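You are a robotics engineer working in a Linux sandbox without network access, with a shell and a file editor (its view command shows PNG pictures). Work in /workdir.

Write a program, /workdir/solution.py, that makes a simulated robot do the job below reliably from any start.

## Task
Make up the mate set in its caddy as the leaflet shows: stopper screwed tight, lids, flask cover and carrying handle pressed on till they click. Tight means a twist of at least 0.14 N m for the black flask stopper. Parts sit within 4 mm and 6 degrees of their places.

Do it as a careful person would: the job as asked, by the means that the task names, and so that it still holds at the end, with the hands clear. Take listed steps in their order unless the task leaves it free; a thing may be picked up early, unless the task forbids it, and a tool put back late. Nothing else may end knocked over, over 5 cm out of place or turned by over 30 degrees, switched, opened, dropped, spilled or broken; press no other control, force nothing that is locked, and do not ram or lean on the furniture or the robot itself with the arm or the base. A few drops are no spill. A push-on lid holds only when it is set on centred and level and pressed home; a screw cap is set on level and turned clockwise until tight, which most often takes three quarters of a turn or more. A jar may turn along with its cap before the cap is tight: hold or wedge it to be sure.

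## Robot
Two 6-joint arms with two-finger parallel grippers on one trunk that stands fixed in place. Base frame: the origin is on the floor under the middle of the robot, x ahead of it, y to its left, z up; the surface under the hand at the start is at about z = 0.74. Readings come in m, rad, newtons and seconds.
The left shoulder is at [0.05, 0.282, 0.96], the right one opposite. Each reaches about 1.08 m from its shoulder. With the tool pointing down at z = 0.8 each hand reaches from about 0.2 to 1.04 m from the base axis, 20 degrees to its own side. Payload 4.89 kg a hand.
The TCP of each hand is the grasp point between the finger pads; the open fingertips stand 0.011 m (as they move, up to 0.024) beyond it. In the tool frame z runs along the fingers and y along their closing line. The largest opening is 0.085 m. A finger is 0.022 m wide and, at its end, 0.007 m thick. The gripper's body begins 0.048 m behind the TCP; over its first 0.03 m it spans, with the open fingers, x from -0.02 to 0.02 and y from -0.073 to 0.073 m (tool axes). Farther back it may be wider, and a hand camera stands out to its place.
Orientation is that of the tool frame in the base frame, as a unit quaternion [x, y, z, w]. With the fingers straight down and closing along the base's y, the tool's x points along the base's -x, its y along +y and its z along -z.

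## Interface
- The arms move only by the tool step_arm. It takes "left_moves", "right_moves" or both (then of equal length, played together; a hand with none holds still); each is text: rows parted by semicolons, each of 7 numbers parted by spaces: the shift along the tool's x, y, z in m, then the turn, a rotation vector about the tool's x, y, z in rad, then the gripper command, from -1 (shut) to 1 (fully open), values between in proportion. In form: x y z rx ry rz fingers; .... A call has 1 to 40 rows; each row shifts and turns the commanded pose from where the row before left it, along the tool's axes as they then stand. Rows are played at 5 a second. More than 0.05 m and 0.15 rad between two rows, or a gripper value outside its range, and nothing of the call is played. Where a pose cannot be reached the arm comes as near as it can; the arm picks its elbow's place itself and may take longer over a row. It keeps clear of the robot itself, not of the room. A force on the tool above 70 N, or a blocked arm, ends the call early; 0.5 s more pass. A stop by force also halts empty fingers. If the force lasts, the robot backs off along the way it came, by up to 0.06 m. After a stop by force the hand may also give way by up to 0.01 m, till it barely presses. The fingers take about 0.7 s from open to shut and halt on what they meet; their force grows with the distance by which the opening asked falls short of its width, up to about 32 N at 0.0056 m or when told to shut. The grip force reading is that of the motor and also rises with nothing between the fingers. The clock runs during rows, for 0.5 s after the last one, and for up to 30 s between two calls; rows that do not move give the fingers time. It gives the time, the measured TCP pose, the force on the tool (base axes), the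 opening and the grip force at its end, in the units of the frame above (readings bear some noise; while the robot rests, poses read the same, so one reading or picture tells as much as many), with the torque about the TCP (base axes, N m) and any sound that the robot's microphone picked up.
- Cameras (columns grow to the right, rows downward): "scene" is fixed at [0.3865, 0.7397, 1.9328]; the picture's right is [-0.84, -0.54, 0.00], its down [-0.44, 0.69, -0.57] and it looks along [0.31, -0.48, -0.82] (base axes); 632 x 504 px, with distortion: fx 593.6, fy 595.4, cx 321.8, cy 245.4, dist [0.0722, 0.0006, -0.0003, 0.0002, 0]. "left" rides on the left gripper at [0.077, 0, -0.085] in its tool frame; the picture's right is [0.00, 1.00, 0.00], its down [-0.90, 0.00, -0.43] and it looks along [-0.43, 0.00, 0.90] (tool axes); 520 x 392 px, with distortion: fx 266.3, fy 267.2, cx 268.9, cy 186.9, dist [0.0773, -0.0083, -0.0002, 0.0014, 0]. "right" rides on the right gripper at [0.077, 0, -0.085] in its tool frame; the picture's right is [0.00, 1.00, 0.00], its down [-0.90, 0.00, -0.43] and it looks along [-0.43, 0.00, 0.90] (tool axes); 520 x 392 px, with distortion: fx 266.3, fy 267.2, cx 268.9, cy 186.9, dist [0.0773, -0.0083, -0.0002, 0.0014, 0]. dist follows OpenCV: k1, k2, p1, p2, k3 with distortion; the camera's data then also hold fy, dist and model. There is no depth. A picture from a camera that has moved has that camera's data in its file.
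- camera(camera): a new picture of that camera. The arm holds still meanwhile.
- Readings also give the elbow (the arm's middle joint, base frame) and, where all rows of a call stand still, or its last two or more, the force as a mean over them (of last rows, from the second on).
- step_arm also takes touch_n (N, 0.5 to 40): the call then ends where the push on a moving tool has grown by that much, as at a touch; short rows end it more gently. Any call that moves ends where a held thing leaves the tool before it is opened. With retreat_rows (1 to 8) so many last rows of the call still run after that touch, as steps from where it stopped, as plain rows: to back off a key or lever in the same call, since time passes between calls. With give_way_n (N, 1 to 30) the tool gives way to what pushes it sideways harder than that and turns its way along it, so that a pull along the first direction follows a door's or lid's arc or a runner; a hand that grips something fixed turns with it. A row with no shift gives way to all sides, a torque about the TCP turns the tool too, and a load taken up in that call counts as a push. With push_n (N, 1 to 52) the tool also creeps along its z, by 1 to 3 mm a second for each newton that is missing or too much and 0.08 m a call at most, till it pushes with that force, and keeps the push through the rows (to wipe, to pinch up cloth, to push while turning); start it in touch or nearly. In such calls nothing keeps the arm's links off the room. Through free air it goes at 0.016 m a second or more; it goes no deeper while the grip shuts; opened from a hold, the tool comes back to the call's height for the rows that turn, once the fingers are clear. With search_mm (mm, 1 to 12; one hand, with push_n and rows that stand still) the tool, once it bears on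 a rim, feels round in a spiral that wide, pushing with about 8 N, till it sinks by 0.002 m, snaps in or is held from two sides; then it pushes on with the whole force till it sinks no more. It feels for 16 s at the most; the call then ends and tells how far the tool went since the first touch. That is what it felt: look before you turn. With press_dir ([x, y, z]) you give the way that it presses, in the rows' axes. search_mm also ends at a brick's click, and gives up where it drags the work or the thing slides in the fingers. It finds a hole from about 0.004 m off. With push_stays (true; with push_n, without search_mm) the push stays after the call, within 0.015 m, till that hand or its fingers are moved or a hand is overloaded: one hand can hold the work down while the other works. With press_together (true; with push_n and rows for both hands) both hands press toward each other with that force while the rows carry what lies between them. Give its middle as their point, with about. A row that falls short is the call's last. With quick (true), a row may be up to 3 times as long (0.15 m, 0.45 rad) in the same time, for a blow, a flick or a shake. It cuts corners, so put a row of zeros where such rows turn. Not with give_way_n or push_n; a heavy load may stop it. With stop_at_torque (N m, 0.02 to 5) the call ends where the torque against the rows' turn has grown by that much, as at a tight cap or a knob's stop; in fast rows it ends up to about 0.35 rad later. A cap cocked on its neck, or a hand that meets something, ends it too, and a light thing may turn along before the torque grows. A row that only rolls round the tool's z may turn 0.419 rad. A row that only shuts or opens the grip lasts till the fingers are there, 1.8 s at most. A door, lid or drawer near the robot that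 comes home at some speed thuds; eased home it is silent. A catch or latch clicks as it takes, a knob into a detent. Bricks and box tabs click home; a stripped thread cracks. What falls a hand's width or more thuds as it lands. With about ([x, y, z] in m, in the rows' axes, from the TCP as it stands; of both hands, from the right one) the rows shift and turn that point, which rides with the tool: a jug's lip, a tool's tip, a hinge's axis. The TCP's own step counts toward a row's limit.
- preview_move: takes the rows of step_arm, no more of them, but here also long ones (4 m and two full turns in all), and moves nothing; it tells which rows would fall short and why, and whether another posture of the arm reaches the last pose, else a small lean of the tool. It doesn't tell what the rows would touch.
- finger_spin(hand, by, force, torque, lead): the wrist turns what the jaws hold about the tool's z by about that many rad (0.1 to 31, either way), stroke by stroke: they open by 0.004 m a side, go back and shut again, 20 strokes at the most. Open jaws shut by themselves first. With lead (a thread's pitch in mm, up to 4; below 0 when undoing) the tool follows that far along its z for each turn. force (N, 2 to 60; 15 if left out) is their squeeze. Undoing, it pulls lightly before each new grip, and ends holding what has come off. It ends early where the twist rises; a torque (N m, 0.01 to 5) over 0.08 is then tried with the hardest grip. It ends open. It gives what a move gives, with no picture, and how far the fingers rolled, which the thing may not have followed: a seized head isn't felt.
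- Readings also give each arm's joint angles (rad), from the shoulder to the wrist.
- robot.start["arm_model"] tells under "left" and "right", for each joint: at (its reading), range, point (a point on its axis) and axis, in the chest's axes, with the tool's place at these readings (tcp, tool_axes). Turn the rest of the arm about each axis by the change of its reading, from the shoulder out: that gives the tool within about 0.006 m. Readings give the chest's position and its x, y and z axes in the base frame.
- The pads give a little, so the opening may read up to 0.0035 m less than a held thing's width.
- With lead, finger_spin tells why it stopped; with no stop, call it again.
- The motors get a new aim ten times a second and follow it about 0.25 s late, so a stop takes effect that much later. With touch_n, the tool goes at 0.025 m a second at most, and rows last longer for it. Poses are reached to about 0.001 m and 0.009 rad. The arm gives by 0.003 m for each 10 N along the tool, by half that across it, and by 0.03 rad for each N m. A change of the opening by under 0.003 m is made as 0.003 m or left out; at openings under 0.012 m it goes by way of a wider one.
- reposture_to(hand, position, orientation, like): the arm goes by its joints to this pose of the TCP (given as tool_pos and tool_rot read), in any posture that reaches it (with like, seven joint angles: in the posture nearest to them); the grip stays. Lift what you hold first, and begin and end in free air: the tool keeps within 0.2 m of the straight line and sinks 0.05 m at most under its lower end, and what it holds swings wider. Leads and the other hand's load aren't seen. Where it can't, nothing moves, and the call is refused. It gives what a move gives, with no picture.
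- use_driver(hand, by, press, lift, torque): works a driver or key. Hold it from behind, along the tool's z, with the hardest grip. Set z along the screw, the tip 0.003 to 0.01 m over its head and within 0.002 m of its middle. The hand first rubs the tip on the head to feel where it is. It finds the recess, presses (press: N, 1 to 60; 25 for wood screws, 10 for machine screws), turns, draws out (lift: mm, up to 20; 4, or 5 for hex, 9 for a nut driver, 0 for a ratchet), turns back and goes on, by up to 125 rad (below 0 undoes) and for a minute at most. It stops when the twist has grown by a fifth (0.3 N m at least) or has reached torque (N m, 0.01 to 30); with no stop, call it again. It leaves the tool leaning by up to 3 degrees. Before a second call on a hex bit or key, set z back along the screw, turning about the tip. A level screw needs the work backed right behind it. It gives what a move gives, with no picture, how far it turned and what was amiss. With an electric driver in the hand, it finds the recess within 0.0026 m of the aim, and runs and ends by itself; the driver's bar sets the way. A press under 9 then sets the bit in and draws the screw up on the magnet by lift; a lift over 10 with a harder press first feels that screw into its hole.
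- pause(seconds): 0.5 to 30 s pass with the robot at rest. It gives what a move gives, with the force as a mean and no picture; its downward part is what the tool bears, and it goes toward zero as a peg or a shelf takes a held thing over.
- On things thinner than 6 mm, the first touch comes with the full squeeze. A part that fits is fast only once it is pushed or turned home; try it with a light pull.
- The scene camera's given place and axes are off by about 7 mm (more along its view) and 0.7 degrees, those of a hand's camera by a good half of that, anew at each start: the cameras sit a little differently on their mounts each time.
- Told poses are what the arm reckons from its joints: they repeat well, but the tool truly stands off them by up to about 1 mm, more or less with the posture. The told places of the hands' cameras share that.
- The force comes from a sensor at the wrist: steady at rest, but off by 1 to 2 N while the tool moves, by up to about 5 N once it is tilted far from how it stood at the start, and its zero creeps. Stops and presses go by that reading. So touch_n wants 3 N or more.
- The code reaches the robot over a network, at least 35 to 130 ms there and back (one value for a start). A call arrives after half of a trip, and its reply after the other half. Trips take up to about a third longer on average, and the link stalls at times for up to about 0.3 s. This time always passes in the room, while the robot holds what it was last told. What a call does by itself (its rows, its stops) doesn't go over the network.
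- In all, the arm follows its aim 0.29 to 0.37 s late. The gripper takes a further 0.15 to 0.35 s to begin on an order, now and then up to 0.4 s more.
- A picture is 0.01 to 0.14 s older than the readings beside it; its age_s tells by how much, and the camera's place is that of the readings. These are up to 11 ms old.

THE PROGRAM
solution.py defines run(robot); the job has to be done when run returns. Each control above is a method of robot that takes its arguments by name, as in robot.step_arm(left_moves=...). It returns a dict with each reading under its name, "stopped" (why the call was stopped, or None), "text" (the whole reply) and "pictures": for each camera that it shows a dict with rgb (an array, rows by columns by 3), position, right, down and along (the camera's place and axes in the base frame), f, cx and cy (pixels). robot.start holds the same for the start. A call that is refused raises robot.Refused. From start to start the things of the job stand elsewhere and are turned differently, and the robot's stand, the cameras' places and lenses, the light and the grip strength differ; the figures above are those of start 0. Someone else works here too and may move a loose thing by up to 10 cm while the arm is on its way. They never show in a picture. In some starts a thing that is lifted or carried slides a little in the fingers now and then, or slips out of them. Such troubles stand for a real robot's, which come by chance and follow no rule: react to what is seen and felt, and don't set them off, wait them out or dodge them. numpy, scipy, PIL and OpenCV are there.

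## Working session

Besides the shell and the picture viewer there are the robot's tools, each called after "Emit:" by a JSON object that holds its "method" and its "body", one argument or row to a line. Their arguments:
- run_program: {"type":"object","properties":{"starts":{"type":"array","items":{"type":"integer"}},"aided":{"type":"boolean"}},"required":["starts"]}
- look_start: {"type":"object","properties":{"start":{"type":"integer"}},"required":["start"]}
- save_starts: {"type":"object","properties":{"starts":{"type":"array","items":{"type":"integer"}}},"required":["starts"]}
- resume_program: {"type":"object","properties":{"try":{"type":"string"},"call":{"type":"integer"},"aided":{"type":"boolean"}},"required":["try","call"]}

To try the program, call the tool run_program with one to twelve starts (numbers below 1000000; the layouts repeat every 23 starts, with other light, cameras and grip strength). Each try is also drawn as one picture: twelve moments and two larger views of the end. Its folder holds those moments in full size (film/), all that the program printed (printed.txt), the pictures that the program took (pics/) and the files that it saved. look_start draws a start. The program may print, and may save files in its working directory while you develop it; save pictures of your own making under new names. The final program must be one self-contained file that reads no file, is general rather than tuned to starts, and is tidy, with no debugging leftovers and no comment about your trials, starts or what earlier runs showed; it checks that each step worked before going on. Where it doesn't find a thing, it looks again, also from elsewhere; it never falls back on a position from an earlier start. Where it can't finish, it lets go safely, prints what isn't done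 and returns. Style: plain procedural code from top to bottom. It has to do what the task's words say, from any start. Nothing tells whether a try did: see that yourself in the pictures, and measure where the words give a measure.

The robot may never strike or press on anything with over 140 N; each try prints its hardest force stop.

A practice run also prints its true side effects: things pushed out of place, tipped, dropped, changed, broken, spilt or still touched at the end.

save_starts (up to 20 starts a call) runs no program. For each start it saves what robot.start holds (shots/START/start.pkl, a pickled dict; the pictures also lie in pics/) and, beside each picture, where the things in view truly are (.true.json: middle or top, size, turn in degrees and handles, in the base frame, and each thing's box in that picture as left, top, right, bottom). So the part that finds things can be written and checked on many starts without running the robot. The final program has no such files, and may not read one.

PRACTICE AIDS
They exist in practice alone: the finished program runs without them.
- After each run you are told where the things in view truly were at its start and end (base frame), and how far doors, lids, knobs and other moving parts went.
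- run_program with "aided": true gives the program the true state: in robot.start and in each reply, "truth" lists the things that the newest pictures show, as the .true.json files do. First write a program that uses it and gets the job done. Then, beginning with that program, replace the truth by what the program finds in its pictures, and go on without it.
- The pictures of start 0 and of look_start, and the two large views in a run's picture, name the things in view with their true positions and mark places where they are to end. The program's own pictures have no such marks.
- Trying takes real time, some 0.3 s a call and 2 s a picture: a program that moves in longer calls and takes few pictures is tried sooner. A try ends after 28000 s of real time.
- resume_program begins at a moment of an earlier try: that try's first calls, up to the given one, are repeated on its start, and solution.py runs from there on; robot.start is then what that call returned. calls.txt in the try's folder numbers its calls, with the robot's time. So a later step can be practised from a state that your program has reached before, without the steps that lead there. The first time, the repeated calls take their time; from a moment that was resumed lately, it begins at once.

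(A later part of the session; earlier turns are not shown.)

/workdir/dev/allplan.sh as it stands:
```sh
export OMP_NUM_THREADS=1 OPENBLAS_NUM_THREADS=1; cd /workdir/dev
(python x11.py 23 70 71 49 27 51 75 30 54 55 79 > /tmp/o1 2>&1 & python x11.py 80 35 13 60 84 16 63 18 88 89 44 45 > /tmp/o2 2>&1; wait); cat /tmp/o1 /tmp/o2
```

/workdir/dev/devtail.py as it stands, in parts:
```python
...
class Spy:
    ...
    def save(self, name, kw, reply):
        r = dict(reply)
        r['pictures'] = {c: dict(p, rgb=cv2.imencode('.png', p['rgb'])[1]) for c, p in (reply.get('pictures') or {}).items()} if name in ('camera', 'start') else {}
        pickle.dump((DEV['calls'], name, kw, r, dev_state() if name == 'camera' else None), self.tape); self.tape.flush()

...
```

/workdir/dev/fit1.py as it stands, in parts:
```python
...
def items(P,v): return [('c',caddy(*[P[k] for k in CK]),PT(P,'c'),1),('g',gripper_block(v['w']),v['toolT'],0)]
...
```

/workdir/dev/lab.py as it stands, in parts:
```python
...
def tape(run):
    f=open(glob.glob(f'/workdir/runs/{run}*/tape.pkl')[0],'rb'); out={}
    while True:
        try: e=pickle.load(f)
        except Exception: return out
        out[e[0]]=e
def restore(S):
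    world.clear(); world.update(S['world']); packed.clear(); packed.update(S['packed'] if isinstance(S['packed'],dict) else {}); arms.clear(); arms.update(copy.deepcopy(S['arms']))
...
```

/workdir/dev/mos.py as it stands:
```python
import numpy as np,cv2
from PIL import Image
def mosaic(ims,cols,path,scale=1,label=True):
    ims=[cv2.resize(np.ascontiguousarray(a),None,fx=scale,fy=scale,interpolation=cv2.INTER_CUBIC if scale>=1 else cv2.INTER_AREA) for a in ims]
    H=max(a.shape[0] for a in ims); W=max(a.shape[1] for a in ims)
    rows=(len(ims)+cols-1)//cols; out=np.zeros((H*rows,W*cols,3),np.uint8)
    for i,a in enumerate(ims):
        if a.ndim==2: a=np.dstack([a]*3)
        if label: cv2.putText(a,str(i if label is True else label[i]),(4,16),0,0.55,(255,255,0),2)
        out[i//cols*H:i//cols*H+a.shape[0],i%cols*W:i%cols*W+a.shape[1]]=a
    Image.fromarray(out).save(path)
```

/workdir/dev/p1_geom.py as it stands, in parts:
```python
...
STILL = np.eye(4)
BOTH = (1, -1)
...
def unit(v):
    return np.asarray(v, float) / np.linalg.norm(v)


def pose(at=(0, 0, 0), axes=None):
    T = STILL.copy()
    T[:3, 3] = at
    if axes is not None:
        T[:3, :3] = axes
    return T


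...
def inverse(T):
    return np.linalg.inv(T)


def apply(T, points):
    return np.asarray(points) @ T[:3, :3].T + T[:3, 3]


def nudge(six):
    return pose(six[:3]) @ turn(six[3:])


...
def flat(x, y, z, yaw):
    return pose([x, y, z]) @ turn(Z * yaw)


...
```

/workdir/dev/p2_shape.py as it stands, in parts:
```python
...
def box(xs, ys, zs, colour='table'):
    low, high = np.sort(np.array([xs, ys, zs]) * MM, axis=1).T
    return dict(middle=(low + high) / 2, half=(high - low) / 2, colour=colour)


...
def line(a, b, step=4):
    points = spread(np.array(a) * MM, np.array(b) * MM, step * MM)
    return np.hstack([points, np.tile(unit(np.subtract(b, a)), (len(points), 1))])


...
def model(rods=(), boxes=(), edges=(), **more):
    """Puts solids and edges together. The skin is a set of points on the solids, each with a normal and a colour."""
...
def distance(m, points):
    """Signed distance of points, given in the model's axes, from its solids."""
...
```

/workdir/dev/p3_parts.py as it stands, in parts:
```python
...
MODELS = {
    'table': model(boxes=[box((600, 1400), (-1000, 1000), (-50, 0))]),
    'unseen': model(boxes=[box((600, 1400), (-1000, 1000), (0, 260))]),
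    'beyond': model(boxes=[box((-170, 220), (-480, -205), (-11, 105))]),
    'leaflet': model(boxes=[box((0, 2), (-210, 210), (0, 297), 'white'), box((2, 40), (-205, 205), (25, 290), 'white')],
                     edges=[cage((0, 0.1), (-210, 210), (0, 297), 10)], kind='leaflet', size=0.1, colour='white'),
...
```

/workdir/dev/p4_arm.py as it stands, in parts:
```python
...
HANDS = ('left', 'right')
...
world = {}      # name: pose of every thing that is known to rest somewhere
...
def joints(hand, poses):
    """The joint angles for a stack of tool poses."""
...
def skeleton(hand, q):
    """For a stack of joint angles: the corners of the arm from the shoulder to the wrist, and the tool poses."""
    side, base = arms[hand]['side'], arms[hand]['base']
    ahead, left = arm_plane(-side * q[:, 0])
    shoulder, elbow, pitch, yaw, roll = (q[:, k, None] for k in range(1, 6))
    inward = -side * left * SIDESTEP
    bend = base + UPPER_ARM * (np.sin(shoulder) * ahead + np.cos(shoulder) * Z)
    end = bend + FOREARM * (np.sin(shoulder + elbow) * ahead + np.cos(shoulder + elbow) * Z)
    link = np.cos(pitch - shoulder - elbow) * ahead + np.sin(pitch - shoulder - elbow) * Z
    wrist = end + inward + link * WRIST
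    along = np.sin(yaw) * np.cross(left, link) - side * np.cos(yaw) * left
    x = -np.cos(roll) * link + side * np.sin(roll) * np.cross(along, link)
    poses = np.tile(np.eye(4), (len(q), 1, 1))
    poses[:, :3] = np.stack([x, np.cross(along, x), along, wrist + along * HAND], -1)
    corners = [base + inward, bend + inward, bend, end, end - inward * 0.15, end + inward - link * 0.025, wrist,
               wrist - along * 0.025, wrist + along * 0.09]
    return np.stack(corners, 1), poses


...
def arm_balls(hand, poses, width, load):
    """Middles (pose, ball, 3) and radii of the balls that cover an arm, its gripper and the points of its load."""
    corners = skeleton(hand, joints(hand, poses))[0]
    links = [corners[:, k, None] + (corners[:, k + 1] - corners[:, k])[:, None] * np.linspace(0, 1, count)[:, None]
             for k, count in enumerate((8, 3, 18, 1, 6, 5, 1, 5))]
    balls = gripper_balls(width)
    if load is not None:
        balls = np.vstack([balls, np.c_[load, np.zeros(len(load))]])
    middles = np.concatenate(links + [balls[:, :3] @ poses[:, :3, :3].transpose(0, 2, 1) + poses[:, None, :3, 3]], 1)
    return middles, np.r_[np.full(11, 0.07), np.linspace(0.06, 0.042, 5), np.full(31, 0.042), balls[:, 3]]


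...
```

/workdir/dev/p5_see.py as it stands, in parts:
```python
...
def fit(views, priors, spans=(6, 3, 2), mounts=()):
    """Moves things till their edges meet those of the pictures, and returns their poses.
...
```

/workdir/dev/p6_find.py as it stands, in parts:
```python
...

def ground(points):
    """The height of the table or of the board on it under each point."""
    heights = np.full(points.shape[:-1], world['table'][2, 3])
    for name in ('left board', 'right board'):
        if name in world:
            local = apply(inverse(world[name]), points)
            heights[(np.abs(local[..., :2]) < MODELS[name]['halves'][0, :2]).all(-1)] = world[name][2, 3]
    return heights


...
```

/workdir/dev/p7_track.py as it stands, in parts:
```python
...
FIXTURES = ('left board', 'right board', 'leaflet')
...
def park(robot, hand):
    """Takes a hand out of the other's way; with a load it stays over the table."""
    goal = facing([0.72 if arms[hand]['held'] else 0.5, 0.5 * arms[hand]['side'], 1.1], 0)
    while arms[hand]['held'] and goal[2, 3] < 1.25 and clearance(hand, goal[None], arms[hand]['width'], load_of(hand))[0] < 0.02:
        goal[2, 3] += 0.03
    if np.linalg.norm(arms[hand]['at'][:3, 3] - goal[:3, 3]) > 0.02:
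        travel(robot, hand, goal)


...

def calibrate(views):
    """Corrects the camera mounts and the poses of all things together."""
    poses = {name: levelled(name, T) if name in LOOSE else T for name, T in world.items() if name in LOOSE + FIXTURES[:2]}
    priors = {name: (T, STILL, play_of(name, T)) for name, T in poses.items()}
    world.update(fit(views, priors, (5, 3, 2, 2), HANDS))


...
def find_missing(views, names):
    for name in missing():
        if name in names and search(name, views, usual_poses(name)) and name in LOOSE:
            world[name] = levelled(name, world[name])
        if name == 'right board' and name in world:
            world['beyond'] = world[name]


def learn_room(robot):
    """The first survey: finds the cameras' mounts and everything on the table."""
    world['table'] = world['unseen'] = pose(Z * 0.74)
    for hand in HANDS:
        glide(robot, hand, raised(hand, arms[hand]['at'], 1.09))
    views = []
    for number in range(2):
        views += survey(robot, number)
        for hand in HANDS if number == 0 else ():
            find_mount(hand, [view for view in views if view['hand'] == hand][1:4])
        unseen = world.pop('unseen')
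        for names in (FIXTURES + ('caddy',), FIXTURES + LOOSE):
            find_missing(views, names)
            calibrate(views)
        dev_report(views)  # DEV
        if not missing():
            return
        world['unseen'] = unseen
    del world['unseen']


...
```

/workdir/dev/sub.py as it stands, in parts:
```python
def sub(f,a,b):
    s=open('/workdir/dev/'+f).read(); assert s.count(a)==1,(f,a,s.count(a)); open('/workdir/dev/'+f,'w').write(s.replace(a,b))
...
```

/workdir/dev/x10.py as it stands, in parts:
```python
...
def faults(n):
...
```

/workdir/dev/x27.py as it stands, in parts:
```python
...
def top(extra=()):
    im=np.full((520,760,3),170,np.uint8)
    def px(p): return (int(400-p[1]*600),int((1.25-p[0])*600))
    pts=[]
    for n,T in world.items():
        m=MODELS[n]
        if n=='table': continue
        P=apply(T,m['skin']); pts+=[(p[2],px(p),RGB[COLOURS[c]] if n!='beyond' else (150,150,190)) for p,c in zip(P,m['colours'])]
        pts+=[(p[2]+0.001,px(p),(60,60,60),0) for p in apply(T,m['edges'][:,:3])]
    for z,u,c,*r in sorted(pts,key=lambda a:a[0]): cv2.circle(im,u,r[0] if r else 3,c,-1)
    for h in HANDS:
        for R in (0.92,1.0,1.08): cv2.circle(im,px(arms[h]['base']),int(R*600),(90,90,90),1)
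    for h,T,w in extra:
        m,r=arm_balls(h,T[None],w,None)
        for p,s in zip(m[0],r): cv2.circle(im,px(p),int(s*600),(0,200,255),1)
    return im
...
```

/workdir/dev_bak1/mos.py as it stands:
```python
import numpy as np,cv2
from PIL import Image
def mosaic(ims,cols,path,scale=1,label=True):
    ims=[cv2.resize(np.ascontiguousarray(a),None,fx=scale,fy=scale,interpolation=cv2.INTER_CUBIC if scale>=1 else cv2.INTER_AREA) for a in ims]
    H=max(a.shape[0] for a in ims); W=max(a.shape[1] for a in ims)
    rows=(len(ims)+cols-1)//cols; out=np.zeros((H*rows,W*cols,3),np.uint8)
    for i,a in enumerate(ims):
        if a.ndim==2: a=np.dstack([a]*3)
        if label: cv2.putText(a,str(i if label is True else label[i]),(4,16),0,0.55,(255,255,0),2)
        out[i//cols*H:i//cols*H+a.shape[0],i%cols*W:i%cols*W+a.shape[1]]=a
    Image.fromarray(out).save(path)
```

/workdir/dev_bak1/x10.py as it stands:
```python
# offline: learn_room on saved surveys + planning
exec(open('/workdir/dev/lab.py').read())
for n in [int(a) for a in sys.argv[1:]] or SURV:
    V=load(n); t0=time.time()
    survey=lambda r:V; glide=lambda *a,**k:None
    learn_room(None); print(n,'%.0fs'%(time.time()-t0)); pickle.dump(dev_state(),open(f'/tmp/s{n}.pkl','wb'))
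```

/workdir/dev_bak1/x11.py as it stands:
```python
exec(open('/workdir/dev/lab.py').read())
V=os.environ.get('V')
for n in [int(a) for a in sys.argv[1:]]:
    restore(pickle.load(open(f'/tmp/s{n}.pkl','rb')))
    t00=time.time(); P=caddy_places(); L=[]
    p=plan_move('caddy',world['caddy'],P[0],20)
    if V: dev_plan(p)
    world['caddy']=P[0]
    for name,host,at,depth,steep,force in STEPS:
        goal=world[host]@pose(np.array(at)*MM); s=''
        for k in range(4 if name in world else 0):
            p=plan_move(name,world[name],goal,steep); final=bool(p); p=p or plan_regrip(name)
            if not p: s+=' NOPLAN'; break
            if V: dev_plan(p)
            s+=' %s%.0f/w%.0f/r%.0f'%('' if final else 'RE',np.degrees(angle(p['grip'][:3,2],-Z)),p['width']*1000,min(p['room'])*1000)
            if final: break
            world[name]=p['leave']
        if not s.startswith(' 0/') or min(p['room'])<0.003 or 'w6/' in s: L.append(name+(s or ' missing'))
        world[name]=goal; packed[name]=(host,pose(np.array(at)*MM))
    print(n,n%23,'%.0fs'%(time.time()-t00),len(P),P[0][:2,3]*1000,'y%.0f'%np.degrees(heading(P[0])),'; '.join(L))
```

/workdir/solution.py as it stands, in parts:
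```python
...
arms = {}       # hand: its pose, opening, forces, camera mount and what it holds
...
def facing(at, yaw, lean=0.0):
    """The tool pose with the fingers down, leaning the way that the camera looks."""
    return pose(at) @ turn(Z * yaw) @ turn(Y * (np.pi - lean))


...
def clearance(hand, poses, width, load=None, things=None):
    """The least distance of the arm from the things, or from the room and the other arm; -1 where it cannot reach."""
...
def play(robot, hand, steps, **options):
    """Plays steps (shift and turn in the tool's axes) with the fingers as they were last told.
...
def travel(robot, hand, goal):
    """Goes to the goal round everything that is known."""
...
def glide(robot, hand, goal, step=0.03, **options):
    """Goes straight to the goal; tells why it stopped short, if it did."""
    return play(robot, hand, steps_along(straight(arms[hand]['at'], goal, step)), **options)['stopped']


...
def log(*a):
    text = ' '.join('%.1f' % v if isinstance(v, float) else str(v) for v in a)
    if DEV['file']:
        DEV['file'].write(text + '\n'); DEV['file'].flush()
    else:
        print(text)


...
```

View /workdir/v/a.png

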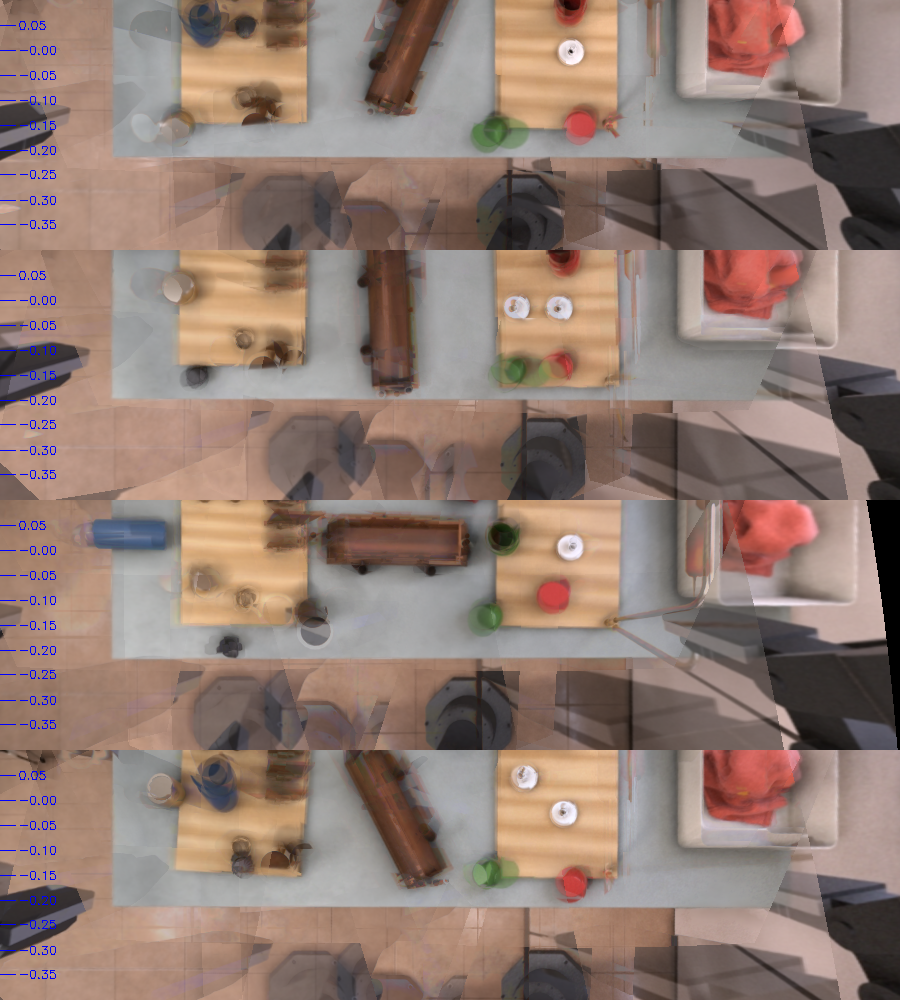

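View /workdir/runs/019_start23/film/07_431s.png

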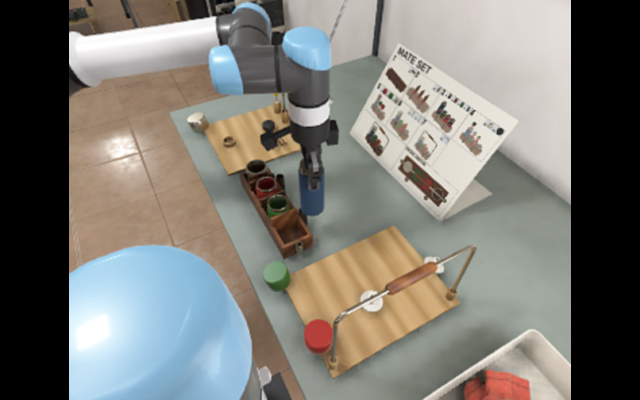

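```bash
cd /workdir/dev; export OMP_NUM_THREADS=1 OPENBLAS_NUM_THREADS=1; cat > x31.py <<'E'
exec(open('/workdir/dev/lab.py').read())
for run,k in [('019_start23',235),('019_start79',159),('019_start79',177),('019_start79',200),('019_start89',213),('019_start75',159),('019_start75',161)]:
    tp=tape(run); S=[e[4] for n,e in tp.items() if n<k and e[4]][-1]; restore(S); world['table']=pose([0.01,0,0.74])
    _,_,kw,r,_=tp[k]; h='left' if 'left_moves' in kw else 'right'
    prev=[e[3] for n,e in tp.items() if n<k and h+'_tool_pos' in e[3]][-1]
    T=pose(prev[h+'_tool_pos'],Rotation.from_quat(prev[h+'_tool_rot']).as_matrix()); P=[T]
    for row in kw[h+'_moves'].split(';'): P.append(P[-1]@nudge(np.array(row.split(),float)[:6]))
    E=pose(r[h+'_tool_pos'],Rotation.from_quat(r[h+'_tool_rot']).as_matrix())
    C=skeleton(h,joints(h,np.array(P+[E])))[0]
    print(run,k,len(P)-1,'rows |',[l[:150] for l in r['text'].split('\n') if 'leant' in l or 'stopped' in l],{a:b for a,b in kw.items() if 'moves' not in a})
    out=[]
    for c in C:
        seg=c[3]+np.linspace(-0.4,1,29)[:,None]*(c[5]-c[3])
        g={t:distance(MODELS[t],apply(inverse(U),seg)) for t,U in world.items() if t in('table','handle')}; t=min(g,key=lambda t:g[t][8:].min())
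        out.append('%s%.0f/%.0f@%.2f'%(t[0],g[t][8]*1000,g[t].min()*1000,g[t].argmin()/20-0.4))
    print('   ',' '.join(out[-9:-1]),'| end',out[-1])
E
python x31.py
```

```text
019_start23 235 3 rows | ['the left forearm leant on something, up to 75 N', 'stopped in row 3 (left hand): the arm was blocked (forearm on something outside); the commanded pose is now the measured one'] {'touch_n': 6}
    t108/96@-0.40 t91/83@-0.40 t76/71@-0.40 t62/61@-0.20 | end t75/72@-0.30
019_start79 159 36 rows | ['the right forearm leant on something, up to 57 N', 'stopped in row 33 (right hand): the arm was blocked (forearm on something outside); the commanded pose is now the measured one'] {}
    h89/87@0.15 h69/67@0.15 h57/55@0.10 h55/54@0.10 h55/54@0.10 h55/54@0.10 h55/54@0.10 h55/54@0.10 | end h62/60@0.10
019_start79 177 40 rows | ['the right forearm leant on something, up to 66 N', 'stopped in row 38 (right hand): the arm was blocked (forearm on something outside); the commanded pose is now the measured one'] {}
    h68/66@0.10 h68/66@0.10 h55/54@0.10 h54/53@0.10 h54/53@0.10 h54/53@0.10 h54/53@0.05 h54/53@0.05 | end h56/55@0.10
019_start79 200 12 rows | ['the right forearm leant on something, up to 81 N', 'stopped in row 12 (right hand): the arm was blocked (forearm on something outside); the commanded pose is now the measured one'] {'touch_n': 5}
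    h56/55@0.10 h56/55@0.10 t72/52@1.00 t69/49@1.00 t66/47@1.00 t64/44@1.00 t61/41@1.00 t58/38@1.00 | end h55/53@0.10
019_start89 213 26 rows | ['the right forearm leant on something, up to 24 N', 'stopped in row 26 (right hand): the arm was blocked (forearm on something outside); the commanded pose is now the measured one'] {}
    h125/124@0.15 h110/108@0.15 h94/91@0.20 h94/91@0.20 h94/91@0.20 h60/58@0.15 h27/24@0.10 h27/24@0.10 | end h62/58@0.15
019_start75 159 3 rows | ['the right forearm leant on something, up to 16 N'] {'touch_n': 6}
    h120/110@0.35 h101/91@0.35 h82/72@0.30 h64/53@0.30 | end h68/57@0.30
019_start75 161 2 rows | ['the right forearm leant on something, up to 23 N'] {}
    h68/57@0.30 h68/57@0.30 h68/57@0.30 | end h65/54@0.30
```

```bash
cd /workdir/dev; export OMP_NUM_THREADS=1 OPENBLAS_NUM_THREADS=1; cat > x32.py <<'E'
# closest passes without contact: handle and table points in the forearm's frame
exec(open('/workdir/dev/lab.py').read())
pts=[]
for d in sorted(glob.glob('/workdir/runs/01[3-9]*')):
    try: tp=tape(d.split('/')[-1])
    except Exception: continue
    S=None; last={}
    for k,(n,what,kw,r,st) in tp.items():
        S=st or S
        if what=='step_arm' and S and 'handle' in S['world'] and 'unseen' not in S['world'] and not r['stopped']:
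            h='left' if 'left_moves' in kw else 'right'
            if h in last:
                restore(S); P=[last[h]]
                for row in kw[h+'_moves'].split(';'): P.append(P[-1]@nudge(np.array(row.split(),float)[:6]))
                C=skeleton(h,joints(h,np.array(P[1:])))[0]
                hp=apply(world['handle'],MODELS['handle']['hull'])
                ys=np.arange(-0.6,0.6,0.01); tb=np.vstack([np.c_[0*ys+x,ys,0*ys+0.74] for x in np.arange(0.612,0.8,0.02)]) if d[-2:]!='30' else np.zeros((0,3))
                Q=np.vstack([hp,tb])
                for c in C:
                    a=unit(c[3]-c[2]); inw=unit(c[3]-c[4]); L=(Q-c[3])@np.array([a,inw,np.cross(a,inw)]).T
                    L=L[(np.abs(L[:,2])<0.085)&(L[:,0]<0.09)&(L[:,0]>-0.3)&(L[:,1]>-0.09)&(L[:,1]<0.22)]
                    if len(L): pts.append(np.c_[L,np.full(len(L),'leant' in r['text'])])
        for h in HANDS:
            if h+'_tool_pos' in r: last[h]=pose(r[h+'_tool_pos'],Rotation.from_quat(r[h+'_tool_rot']).as_matrix())
P=np.vstack(pts); np.save('/tmp/near.npy',P); P=P[P[:,3]==0]*1000
print('along forearm: min radial');
for a in range(-300,90,20):
    s=P[(P[:,0]>=a)&(P[:,0]<a+20)]; print(a,'%.0f'%np.hypot(s[:,1]-7,s[:,2]).min() if len(s) else '-',end=' | ')
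print('\nalong w1: min radial')
for a in range(-90,220,20):
    s=P[(P[:,1]>=a)&(P[:,1]<a+20)]; print(a,'%.0f'%np.hypot(s[:,0],s[:,2]).min() if len(s) else '-',end=' | ')
print('\nsphere',np.sort(np.linalg.norm(P[:,:3]-[0,7,0],axis=1))[:400:20])
E
python x32.py
```

```text
along forearm: min radial
-300 - | -280 - | -260 - | -240 - | -220 - | -200 58 | -180 63 | -160 63 | -140 63 | -120 64 | -100 65 | -80 60 | -60 62 | -40 63 | -20 63 | 0 51 | 20 40 | 40 21 | 60 2 | 80 3 | 
along w1: min radial
-90 3 | -70 1 | -50 41 | -30 55 | -10 69 | 10 52 | 30 58 | 50 66 | 70 78 | 90 79 | 110 79 | 130 79 | 150 79 | 170 79 | 190 78 | 210 78 | 
sphere [53.3 55.4 56.8 58.  58.8 59.8 60.6 61.2 61.9 62.4 62.9 63.4 63.9 64.3 64.8 65.2 65.7 66.3 66.7 67.1]
```

```bash
cd /workdir/dev; export OMP_NUM_THREADS=1 OPENBLAS_NUM_THREADS=1; cat st.py build.py; cat > e_probe.py <<'E'
def ENTRY(robot):
    h='right'; H=world['handle']; top=apply(H,[0,0,0.214])
    for label,f in [('w1 0.0',0.0),('w1 0.35',0.35),('w1 0.6',0.6),('w1 -0.25',-0.25)]:
        for lean in (0.6,0.75,0.45):
            T=facing([top[0]+0.2,top[1]+0.1,0.9],0,lean)
            for _ in range(12):
                c=skeleton(h,joints(h,T[None]))[0][0]; p=c[3]+f*(c[5]-c[3])
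                b=np.arctan2(*(c[3]-c[2])[1::-1]); T=facing(T[:3,3]+top+Z*0.085-p,b,lean)
            oth={n:U for n,U in world.items() if n!='handle'}
            if clearance(h,np.array([T,pose(-Z*0.055)@T]),0.085,None,oth).min()>0.005: break
        else: log(label,'no pose'); continue
        travel(robot,h,T)
        for k in range(18):
            r=play(robot,h,[np.r_[arms[h]['at'][:3,:3].T@(-Z*0.003),0,0,0]])
            q=np.array(r[h+'_joint angles'])[[0,1,3,4,5,6]]; c=skeleton(h,q[None])[0][0]
            if 'leant' in r['text'] or r['stopped']: break
        hp=apply(H,MODELS['handle']['hull']); seg=c[3]+np.linspace(0,1,41)[:,None]*(c[5]-c[3]); fo=c[2]+np.linspace(0,1,81)[:,None]*(c[3]-c[2])
        g=distance(MODELS['handle'],apply(inverse(H),seg)); g2=distance(MODELS['handle'],apply(inverse(H),fo))
        log('PROBE',label,'lean',lean,'k',k,'w1 %.1f @%.2f fore %.1f @%.2f'%(g.min()*1000,g.argmin()/40,g2.min()*1000,g2.argmin()/80))
        glide(robot,h,pose(Z*0.06)@arms[h]['at'])
E
python st.py 019_start23 28; python build.py dev state.pkl e_probe.py; tail -3 ../solution.py; sed -n 26,31p ../runs/019_start23/calls.txt | cut -c1-100
```

```text
# st.py run call : writes /tmp/state.pkl = state at the last picture up to that call (grips from the tape)
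exec(open('/workdir/dev/lab.py').read())
tp=tape(sys.argv[1]); n=int(sys.argv[2]); S=[e[4] for k,e in tp.items() if k<=n and e[4]][-1]; S['calls']=n
for k,e in tp.items():
    for h in HANDS:
        if k<=n and h+'_moves' in e[2]: S['arms'][h]['grip']=float(e[2][h+'_moves'].split()[-1])
pickle.dump(S,open('/workdir/dev/state.pkl','wb'))
# build.py dev [resume_state [entry_file]] | final
import sys,glob,re
src=''.join(open(f).read() for f in sorted(glob.glob('/workdir/dev/p[0-9]*_*.py')))
if sys.argv[1]=='final':
    src=''.join(l for l in src.splitlines(True) if not l.rstrip().endswith('# DEV'))
else:
    src+=open('/workdir/dev/devtail.py').read()+'\nRESUME = %r\nENTRY = finish\n'%(sys.argv[2] if len(sys.argv)>2 else None)
    if len(sys.argv)>3: src+=open(sys.argv[3]).read()
compile(src,'solution.py','exec')
open('/workdir/solution.py','w').write(src); print(len(src.splitlines()),'lines')
2019 lines
        g=distance(MODELS['handle'],apply(inverse(H),seg)); g2=distance(MODELS['handle'],apply(inverse(H),fo))
        log('PROBE',label,'lean',lean,'k',k,'w1 %.1f @%.2f fore %.1f @%.2f'%(g.min()*1000,g.argmin()/40,g2.min()*1000,g2.argmin()/80))
        glide(robot,h,pose(Z*0.06)@arms[h]['at'])
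26 65.9 s camera
27 73.5 s step_arm
28 73.6 s camera
29 103.5 s step_arm
30 112.2 s step_arm
31 114.0 s step_arm
```

```bash
cd /workdir/dev; python build.py dev /workdir/dev/state.pkl e_probe.py
```

```text
2019 lines
```

Emit:
{"method": "resume_program", "body": {
  "try": "019_start23",
  "call": 28
}}

```text
start 23: the program ran to its end; ended at 74 s after 2 calls; force stops 0; side effects: none; picture: runs/020_start23/film.png
truly, at the start (base frame, m): mate caddy middle [0.843, 0.033, 0.768], turned 157.0 degrees; caddy divider middle [0.83, 0.28, 0.784], turned 0.0 degrees; caddy divider middle [0.875, 0.28, 0.784], turned 0.0 degrees; caddy divider middle [0.92, 0.28, 0.784], turned 0.0 degrees; slim blue flask middle [0.855, 0.43, 0.822], turned -90.0 degrees; small wooden mate middle [0.705, 0.307, 0.791], turned -102.0 degrees; steel mate straw middle [0.93, 0.375, 0.826], turned -90.0 degrees; straw brush middle [0.93, 0.435, 0.813], turned -90.0 degrees; green yerba tin middle [1.004, -0.126, 0.783], turned 135.0 degrees; white pourer middle [1.001, -0.292, 0.761], turned 1.0 degrees; red sugar tin middle [0.895, -0.296, 0.789], turned 83.0 degrees; white pourer middle [0.819, -0.299, 0.764], turned -70.0 degrees; black flask stopper middle [0.863, 0.356, 0.765], turned -65.0 degrees; steel flask cover middle [0.675, 0.482, 0.766], turned 125.0 degrees; green tin lid middle [0.664, -0.148, 0.764], turned 5.0 degrees; red tin lid middle [0.68, -0.315, 0.769], turned -91.0 degrees
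truly, at the end (base frame, m): mate caddy middle [0.843, 0.033, 0.768], turned 157.0 degrees; caddy divider middle [0.83, 0.28, 0.784], turned 0.0 degrees; caddy divider middle [0.875, 0.28, 0.784], turned 0.0 degrees; caddy divider middle [0.92, 0.28, 0.784], turned 0.0 degrees; slim blue flask middle [0.855, 0.43, 0.822], turned -90.0 degrees; small wooden mate middle [0.705, 0.307, 0.791], turned -102.0 degrees; steel mate straw middle [0.93, 0.375, 0.826], turned -90.0 degrees; straw brush middle [0.93, 0.435, 0.813], turned -90.0 degrees; green yerba tin middle [1.004, -0.126, 0.783], turned 135.0 degrees; white pourer middle [1.001, -0.292, 0.761], turned 1.0 degrees; red sugar tin middle [0.895, -0.296, 0.789], turned 83.0 degrees; white pourer middle [0.819, -0.299, 0.764], turned -70.0 degrees; black flask stopper middle [0.863, 0.356, 0.765], turned -65.0 degrees; steel flask cover middle [0.675, 0.482, 0.766], turned 125.0 degrees; green tin lid middle [0.664, -0.148, 0.764], turned 5.0 degrees; red tin lid middle [0.68, -0.315, 0.769], turned -91.0 degrees
Traceback (most recent call last):
  File "solution.py", line 1990, in run
    ENTRY(spy)
    ~~~~~^^^^^
  File "solution.py", line 2001, in ENTRY
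    h='right'; H=world['handle']; top=apply(H,[0,0,0.214])
                 ~~~~~^^^^^^^^^^
KeyError: 'handle'

t 0 cpu 0 packed 0 troubles 0
```

```bash
cd /workdir/dev; cp ../runs/019_start23/state_28.pkl state.pkl
```

```text
(no output)
```

Emit:
{"method": "resume_program", "body": {
  "try": "019_start23",
  "call": 28
}}

```text
start 23: the program ran to its end; ended at 136 s after 56 calls; force stops 0; side effects: none; picture: runs/021_start23/film.png
truly, at the start (base frame, m): mate caddy middle [0.843, 0.033, 0.768], turned 157.0 degrees; caddy divider middle [0.83, 0.28, 0.784], turned 0.0 degrees; caddy divider middle [0.875, 0.28, 0.784], turned 0.0 degrees; caddy divider middle [0.92, 0.28, 0.784], turned 0.0 degrees; slim blue flask middle [0.855, 0.43, 0.822], turned -90.0 degrees; small wooden mate middle [0.705, 0.307, 0.791], turned -102.0 degrees; steel mate straw middle [0.93, 0.375, 0.826], turned -90.0 degrees; straw brush middle [0.93, 0.435, 0.813], turned -90.0 degrees; green yerba tin middle [1.004, -0.126, 0.783], turned 135.0 degrees; white pourer middle [1.001, -0.292, 0.761], turned 1.0 degrees; red sugar tin middle [0.895, -0.296, 0.789], turned 83.0 degrees; white pourer middle [0.819, -0.299, 0.764], turned -70.0 degrees; black flask stopper middle [0.863, 0.356, 0.765], turned -65.0 degrees; steel flask cover middle [0.675, 0.482, 0.766], turned 125.0 degrees; green tin lid middle [0.664, -0.148, 0.764], turned 5.0 degrees; red tin lid middle [0.68, -0.315, 0.769], turned -91.0 degrees
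truly, at the end (base frame, m): mate caddy middle [0.843, 0.033, 0.768], turned 157.0 degrees; caddy divider middle [0.83, 0.28, 0.784], turned 0.0 degrees; caddy divider middle [0.875, 0.28, 0.784], turned 0.0 degrees; caddy divider middle [0.92, 0.28, 0.784], turned 0.0 degrees; slim blue flask middle [0.855, 0.43, 0.822], turned -90.0 degrees; small wooden mate middle [0.705, 0.307, 0.791], turned -102.0 degrees; steel mate straw middle [0.93, 0.375, 0.826], turned -90.0 degrees; straw brush middle [0.93, 0.435, 0.813], turned -90.0 degrees; green yerba tin middle [1.004, -0.126, 0.783], turned 135.0 degrees; white pourer middle [1.001, -0.292, 0.761], turned 1.0 degrees; red sugar tin middle [0.895, -0.296, 0.789], turned 83.0 degrees; white pourer middle [0.819, -0.299, 0.764], turned -70.0 degrees; black flask stopper middle [0.863, 0.356, 0.765], turned -65.0 degrees; steel flask cover middle [0.675, 0.482, 0.766], turned 125.0 degrees; red tin lid middle [0.68, -0.315, 0.769], turned -91.0 degrees; carrying handle middle [0.83, -0.365, 0.858], turned 0.0 degrees
t 136 cpu 0 packed 0 troubles 0
```

```bash
cd /workdir; grep -v pic runs/021_start23/log.txt | cut -c1-220 | tail -20
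```

```text
#37 t86 step r {} F [-1.5  0.   0.2] M [  3. -17.   3.] w85.3 the right forearm leant on something, up to 7 N
PROBE w1 0.0 lean 0.6 k 5 w1 66.3 @0.07 fore 66.8 @1.00
#38 t87 step r {} F [-1.5  0.2  0.1] M [  0. -18.  -2.] w85.3 the right forearm leant on something, up to 8 N
#55 t105 step r {} F [-1.   0.2  0.8] M [-1. -7.  1.] w85.3 the right forearm leant on something, up to 10 N
PROBE w1 0.35 lean 0.6 k 15 w1 36.9 @0.40 fore 60.9 @1.00
#56 t106 step r {} F [-1.5  0.   0.3] M [  1. -16.   0.] w85.3 the right forearm leant on something, up to 11 N
#74 t124 step r {} F [-1.1  0.5  0.8] M [-4. -8. -2.] w85.3 the right forearm leant on something, up to 10 N
PROBE w1 0.6 lean 0.6 k 16 w1 33.4 @0.65 fore 87.5 @1.00
#75 t126 step r {} F [-1.3  0.2  0.5] M [ -1. -13.  -1.] w85.3 the right forearm leant on something, up to 10 N
#83 t135 step r {} F [-1.8  0.1  0.5] M [  1. -15.   0.] w85.3 the right forearm leant on something, up to 9 N
PROBE w1 -0.25 lean 0.8 k 6 w1 67.3 @0.00 fore 67.3 @1.00
#84 t136 step r {} F [-1.3  0.   0.2] M [  2. -13.   0.] w85.3 the right forearm leant on something, up to 10 N
END t 136 cpu 0
```

```bash
cd /workdir/dev; export OMP_NUM_THREADS=1 OPENBLAS_NUM_THREADS=1; cat sub.py x10.py; grep -n "'table'\|beyond\|unseen\|0\.635\|0\.665\|0\.63\b\|0\.67\b" p[3-9]*.py | cut -c1-170
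```

```text
def sub(f,a,b):
    s=open('/workdir/dev/'+f).read(); assert s.count(a)==1,(f,a,s.count(a)); open('/workdir/dev/'+f,'w').write(s.replace(a,b))
def redef(f,name,text):
    """replaces the top-level function of that name"""
    import re
    s=open('/workdir/dev/'+f).read(); m=re.search(r'^def %s\(.*?(?=^\S|\Z)'%name,s,re.S|re.M); assert m,name
    tail='\n\n' if m.end()<len(s) else ''
    open('/workdir/dev/'+f,'w').write(s[:m.start()]+(text.strip('\n')+'\n'+tail if text else '')+s[m.end():])
# offline: learn_room on saved surveys (numbers = run 008, names = tapes); prints what differs from the truth
exec(open('/workdir/dev/lab.py').read())
def load_any(a):
    if '_' not in a: return int(a),[load(int(a)),[]]
    load(23); tp=tape(a); V=[]
    for k,(_,nm,kw,r,S) in tp.items():
        if nm=='camera':
            if 'unseen' not in S['world']: break
            h=kw['camera']; arms[h]['width']=S['arms'][h]['width']; V.append(make_view(h,dec(r['pictures'][h])))
    return int(a.split('start')[1]),[V[:12],V[12:]]
def faults(n):
    out=[]
    for name in FIXTURES+LOOSE:
        if name not in world: out.append(name+' MISSING'); continue
        T=world[name]; c=apply(T,MODELS[name]['centre']); tr=[x for x in truth(n) if SHORT.get(x['name'])==name.rstrip(' 123')]
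        pass
        if not tr or name=='caddy': continue
        x=min(tr,key=lambda x:np.linalg.norm(x['centre']-c)); d=(c-x['centre'])*1000; t=np.degrees(angle(T[:3,2],Z))
        if np.linalg.norm(d)>4 or abs(t-x['tilt'])>10: out.append('%s %s T%.0f/%d'%(name,d.round(),t,x['tilt']))
    return out
ALL=[str(n) for n in SURV]+['011_start%d'%n for n in (13,16,18)]+['016_start%d'%n for n in (49,51,54,55,60,63)]+['018_start%d'%n for n in (70,71,75,79,80,84,88,89)]
if __name__=='__main__' and 'NOMAIN' not in globals():
  for a in sys.argv[1:] if sys.argv[1] not in 'AB' else ALL['AB'.index(sys.argv[1])::2]:
    n,V=load_any(a); t0=time.time()
    survey=lambda r,k:V[k]; glide=lambda *a,**k:None; dev_report=lambda v:None
    learn_room(None); print(a,'(%d) %.0fs'%(n%23,time.time()-t0),'; '.join(faults(n)),flush=True); pickle.dump(dev_state(),open(f'/tmp/s{n}.pkl','wb'))
p3_parts.py:52:    'table': model(boxes=[box((600, 1400), (-1000, 1000), (-50, 0))]),
p3_parts.py:53:    'unseen': model(boxes=[box((600, 1400), (-1000, 1000), (0, 260))]),
p3_parts.py:54:    'beyond': model(boxes=[box((-170, 220), (-480, -205), (-11, 105))]),
p4_arm.py:77:    """How far the fingertips stand beyond the TCP."""
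p5_see.py:28:    points = points[(points[:, 0] < 1.02) & (np.abs(points[:, 1] - 0.08) < 0.42)] + Z * world['table'][2, 3]
p6_find.py:49:    heights = np.full(points.shape[:-1], world['table'][2, 3])
p6_find.py:98:        size = m['size'] * view['focus'][0] / (camera[2, 3] - world['table'][2, 3])
p6_find.py:108:        if known != name and MODELS[known].get('kind') != 'board' and known != 'table':
p6_find.py:146:            poses[:, 2, 3] = world['table'][2, 3] + 0.011
p6_find.py:174:        depth = world['table'][2, 3] - apply(T, MODELS[name]['hull'])[:, 2].min()
p6_find.py:192:            if known not in (name, 'table', 'beyond')}
p7_track.py:99:            world['beyond'] = world[name]
p7_track.py:104:    world['table'] = world['unseen'] = pose(Z * 0.74)
p7_track.py:112:        unseen = world.pop('unseen')
p7_track.py:119:        world['unseen'] = unseen
p7_track.py:120:    del world['unseen']
p8_plan.py:104:    others = {name: T for name, T in world.items() if name not in ['table', 'caddy', *packed]}
p8_plan.py:106:        T = flat(0.69 + 0.01 * x, 0.01 * y - 0.12, world['table'][2, 3], (k // 5 - 0.5) * np.pi + (k % 5 - 2) * 0.15)
p8_plan.py:110:        if points[:, 0].min() > 0.635 and far < 0.9:
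p8_plan.py:122:    places = places[(places[:, 0] > 0.67) & (places[:, 0] < 0.95) & (places[:, 1] > right - 0.06) & (places[:, 1] < left + 0.1)]
p8_plan.py:126:    others = {known: T for known, T in world.items() if known not in (name, 'table')}
p8_plan.py:132:    merit[(np.ptp(under, axis=1) > 0) | (room < 0.01) | (points[..., 0].min(1) < 0.63)] = -np.inf
p9_job.py:91:    tools = np.array([pose(shift) @ hover for shift in shifts if seat[0, 3] + shift[0] > 0.665])
```

```bash
cd /workdir/dev; export OMP_NUM_THREADS=1 OPENBLAS_NUM_THREADS=1; cat > /tmp/e.py <<'E'
exec(open('/workdir/dev/sub.py').read())
sub('p3_parts.py',"""    'table': model(boxes=[box((600, 1400), (-1000, 1000), (-50, 0))]),
    'unseen': model(boxes=[box((600, 1400), (-1000, 1000), (0, 260))]),
    'beyond': model(boxes=[box((-170, 220), (-480, -205), (-11, 105))]),
""","""    'table': model(boxes=[box((-8, 830), (-800, 600), (-50, 0))],
                   edges=[line([0, -500, 0], [0, 575, 0], 10), line([0, 575, 0], [300, 575, 0], 10)]),
    'unseen': model(boxes=[box((0, 830), (-1000, 1000), (0, 260))]),
    'tub and wall': model(boxes=[box((105, 465), (-800, -530), (0, 116)), box((-400, 830), (-900, -825), (0, 900)),
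                                 box((535, 830), (-900, -765), (0, 900))]),
    'chain': model(boxes=[box((535, 830), (545, 575), (0, 900))]),
""")
sub('p4_arm.py',"corners = [base + inward, bend + inward, bend, end, end - inward * 0.15, end","corners = [base + inward, bend + inward, bend, end, end + inward * 0.05, end")
sub('p4_arm.py',"np.r_[np.full(11, 0.07), np.linspace(0.06, 0.042, 5), np.full(31, 0.042), balls[:, 3]]","np.r_[np.full(11, 0.07), np.full(14, 0.065), np.full(17, 0.042), balls[:, 3]]")
sub('p4_arm.py',"enumerate((8, 3, 18, 1, 6, 5, 1, 5))","enumerate((8, 3, 13, 1, 6, 5, 1, 5))")
sub('p6_find.py',"if known != name and MODELS[known].get('kind') != 'board' and known != 'table':","if known not in (name, 'table') and MODELS[known].get('kind') != 'board':")
sub('p6_find.py',"if known not in (name, 'table', 'beyond')}","if known != name and 'kind' in MODELS[known]}")
sub('p7_track.py',"""        if name == 'right board' and name in world:
            world['beyond'] = world[name]
""","")
sub('p7_track.py',"""def learn_room(robot):
    \"\"\"The first survey: finds the cameras' mounts and everything on the table.\"\"\"
    world['table'] = world['unseen'] = pose(Z * 0.74)
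""","""def find_table(views):
    \"\"\"Finds the table's edges, starting from the boards on it. What stands at its ends goes with it.\"\"\"
    guesses = [world[board][:3, 3] - [0.213, 0.3125 * side, 0.011] for board, side in zip(FIXTURES, BOTH) if board in world]
    if guesses:
        T = pose([*np.mean(guesses, axis=0)[:2], world['table'][2, 3]])
        T = fit(views, {'table': (T, STILL, np.array([0.02, 0.02] + [1e-5] * 4))}, (18, 10, 5, 3))['table']
        world['table'] = world['tub and wall'] = world['chain'] = T


def learn_room(robot):
    \"\"\"The first survey: finds the cameras' mounts and everything on the table.\"\"\"
    world['table'] = world['unseen'] = pose([0.6, 0, 0.74])
""")
sub('p7_track.py',"""            calibrate(views)
""","""            calibrate(views)
        find_table(views)
""")
sub('p7_track.py',"goal = facing([0.72 if arms[hand]['held'] else 0.5,","goal = facing([table_edge() + 0.11 if arms[hand]['held'] else 0.5,")
sub('p6_find.py',"""def ground(points):""","""def table_edge():
    return world['table'][0, 3]


def ground(points):""")
sub('p8_plan.py',"T = flat(0.69 + 0.01 * x, 0.01 * y - 0.12,","T = flat(table_edge() + 0.07 + 0.01 * x, 0.01 * y - 0.12,")
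sub('p8_plan.py',"if points[:, 0].min() > 0.635 and far < 0.9:","if points[:, 0].min() > table_edge() + 0.02 and far < 0.9:")
sub('p8_plan.py',"(places[:, 0] > 0.67) & ","(places[:, 0] > table_edge() + 0.06) & ")
sub('p8_plan.py',"(points[..., 0].min(1) < 0.63)]","(points[..., 0].min(1) < table_edge() + 0.02)]")
sub('p9_job.py',"seat[0, 3] + shift[0] > 0.665]","seat[0, 3] + shift[0] > table_edge() + 0.045]")
sub('x10.py',"'; '.join(faults(n)),flush","'table',world['table'][:2,3]*1000,'boards',(world['left board']+world['right board'])[:2,3]*500,'; '.join(faults(n)),flush")
sub('x27.py',"if n!='beyond' else","if 'kind' in m else")
sub('x27.py',"if n=='table': continue","if n in('table','chain'): continue")
E
python /tmp/e.py; (python x10.py 23 018_start70 018_start71 016_start49 27 016_start51 018_start75 30 016_start54 016_start55 018_start79 > /tmp/o1 2>&1 & python x10.py 018_start80 35 011_start13 016_start60 018_start84 011_start16 016_start63 011_start18 018_start88 018_start89 44 45 > /tmp/o2 2>&1; wait); cat /tmp/o1 /tmp/o2
```

```text
23 (0) 24s table [611.3  43.3] boards [825.   42.8] 
018_start70 (1) 26s table [610.9 -54. ] boards [824.9 -56.5] 
018_start71 (2) 19s table [611.   94.3] boards [808.7  92.3] 
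016_start49 (3) 15s table [611.1 -57.4] boards [818.2 -60.5] 
27 (4) 21s table [611.7 140.9] boards [824.2 140.7] 
016_start51 (5) 19s table [611.4 144. ] boards [825.2 142.1] 
018_start75 (6) 22s table [611.7 -57.4] boards [825.4 -53.5] 
30 (7) 16s table [660.7  92.9] boards [873.5  92.5] 
016_start54 (8) 17s table [611.3 -57.3] boards [824.8 -52.5] 
016_start55 (9) 18s table [609.5 -55.8] boards [819.4 -56. ] 
018_start79 (10) 21s table [611.  -55.6] boards [826.5 -57.9] brush [-1.  1. -4.] T0/0; stopper [-4. -1.  2.] T171/90
018_start80 (11) 33s table [611.1  42.6] boards [827.1  45.1] brush [-1.  0. -5.] T0/0; green tin [ 4.  1. -1.] T90/90
35 (12) 28s table [611.3  95.7] boards [836.6  94.5] stopper [-0.  2.  1.] T165/62
011_start13 (13) 21s table [610.6 142.1] boards [823.6 143.4] 
016_start60 (14) 17s table [611.2  95.7] boards [819.7  95.3] stopper [-5.  2. -2.] T30/90
018_start84 (15) 20s table [610.9 -56.8] boards [815.6 -54.9] 
011_start16 (16) 22s table [611.4 -58.1] boards [825.4 -58.2] 
016_start63 (17) 23s table [610.3  -5.1] boards [824.7  -8.3] straw [-1.  1.  5.] T0/0
011_start18 (18) 22s table [611.5  45. ] boards [822.6  46.8] 
018_start88 (19) 18s table [612.1 -57. ] boards [826.6 -61.8] 
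018_start89 (20) 17s table [610.2  94.5] boards [824.1  92.5] 
44 (21) 29s table [611.6  44.3] boards [825.5  42.8] brush [-0.  1. -4.] T0/0; stopper [-6.  1. -2.] T31/90
45 (22) 18s table [610.7 143.3] boards [825.8 141.1] 
```

```bash
cd /workdir/dev; cp /tmp/s*.pkl surveys/; time bash allplan.sh | cut -c1-330
```

```text
23 15s 8 [741.3  30. ] y99 green tin r35/w55/r1; screw l z848 az-21 n15; pourer 1 NOPLAN
70 8s 8 [740.9 -40. ] y-107 red tin r35/w55/r1; screw l z848 az-17 n15
71 30s 8 [711.  70.] y-90 green tin l[handle]48/w20/r2>T90 r115/w55/r7>T90 r35/w55/r1; flask l60/w55/r3; screw l z841 az-45 n15; handle l90/w20/r4
49 10s 8 [741.1 -50. ] y73 screw r z841 az28 n15; pourer 2 r45/w18/r3>T0 r5/w18/r5
27 6s 8 [681.7 120. ] y90 screw r z841 az45 n15; pourer 2 r15/w18/r2
51 17s 8 [681.4 120. ] y90 green tin l30/w55/r1; screw r z841 az45 n15; pourer 1 l[handle]47/w20/r2>T90 r20/w18/r4; handle l90/w20/r4
75 13s 8 [741.7 -40. ] y73 green tin r35/w55/r8; stopper l115/w28/r6>T90 l55/w40/r9>T0 l0/w40/r8; screw r z841 az43 n15
30 7s 8 [770.7  60. ] y107 green tin l50/w55/r1; screw l z848 az-28 n15
54 7s 8 [741.3 -40. ] y-107 screw l z848 az-17 n15
55 9s 8 [739.5 -50. ] y73 screw r z841 az28 n15; pourer 1 r30/w18/r3>T0 r0/w18/r6
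79 27s 8 [741. -40.] y-107 red tin r65/w55/r3>T0 r0/w55/r5; flask l25/w55/r9; stopper l90/w28/r6>T90 l50/w40/r6>T0 l0/w40/r9; screw l z841 az-62 n15; pourer 1 r40/w18/r2>T0 r0/w18/r6
80 18s 8 [741.1  50. ] y-81 green tin r[pourer 1]5/w18/r5>T0 r135/w55/r2>T90 l30/w55/r1; screw l z841 az-36 n15; pourer 2 r65/w18/r2>T0 r0/w18/r6
35 22s 8 [711.3  80. ] y99 stopper l100/w28/r6>T90 l75/w40/r3>T0 l0/w40/r8; screw l z848 az-21 n15
13 7s 8 [680.6 120. ] y90 screw r z841 az45 n15
60 7s 8 [721.2  90. ] y-73 green tin l20/w55/r2; red tin r40/w55/r6; screw l z841 az-28 n15
84 6s 8 [710.9 -40. ] y73 green tin r35/w55/r1; screw r z841 az43 n15
16 7s 8 [721.4 -70. ] y73 divider 1 l0/w6/r12; divider 2 l0/w6/r12; red tin r35/w55/r1; screw r z841 az43 n15
63 8s 8 [740.3 -20. ] y-99 red tin r30/w55/r1; screw l z848 az-9 n15; pourer 1 r30/w18/r3>T0 r0/w18/r6
18 8s 8 [741.5  30. ] y90 divider 1 l0/w6/r12; red tin r30/w55/r6; screw r z848 az-0 n15; pourer 1 r20/w18/r4
88 11s 8 [732.1 -50. ] y-107 screw l z841 az-62 n15; pourer 1 r40/w18/r3>T0 r5/w18/r5; pourer 2 r50/w18/r3>T0 r5/w18/r5
89 14s 8 [730.2  80. ] y-73 red tin r55/w55/r4>T0 l0/w55/r5; flask l110/w55/r10>T90 l40/w55/r6; screw l z841 az-28 n15
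44 8s 8 [741.6  50. ] y99 red tin r45/w55/r5; flask l25/w55/r7; screw l z848 az-21 n15
45 10s 8 [680.7 120. ] y90 red tin r20/w55/r2; flask l20/w55/r10; stopper l50/w40/r6>T0 l0/w40/r8; screw r z841 az45 n15; pourer 1 l45/w18/r3>T0 l0/w18/r6; pourer 2 l20/w18/r4
real	2m29.546s
user	4m32.451s
sys	0m2.287s
```

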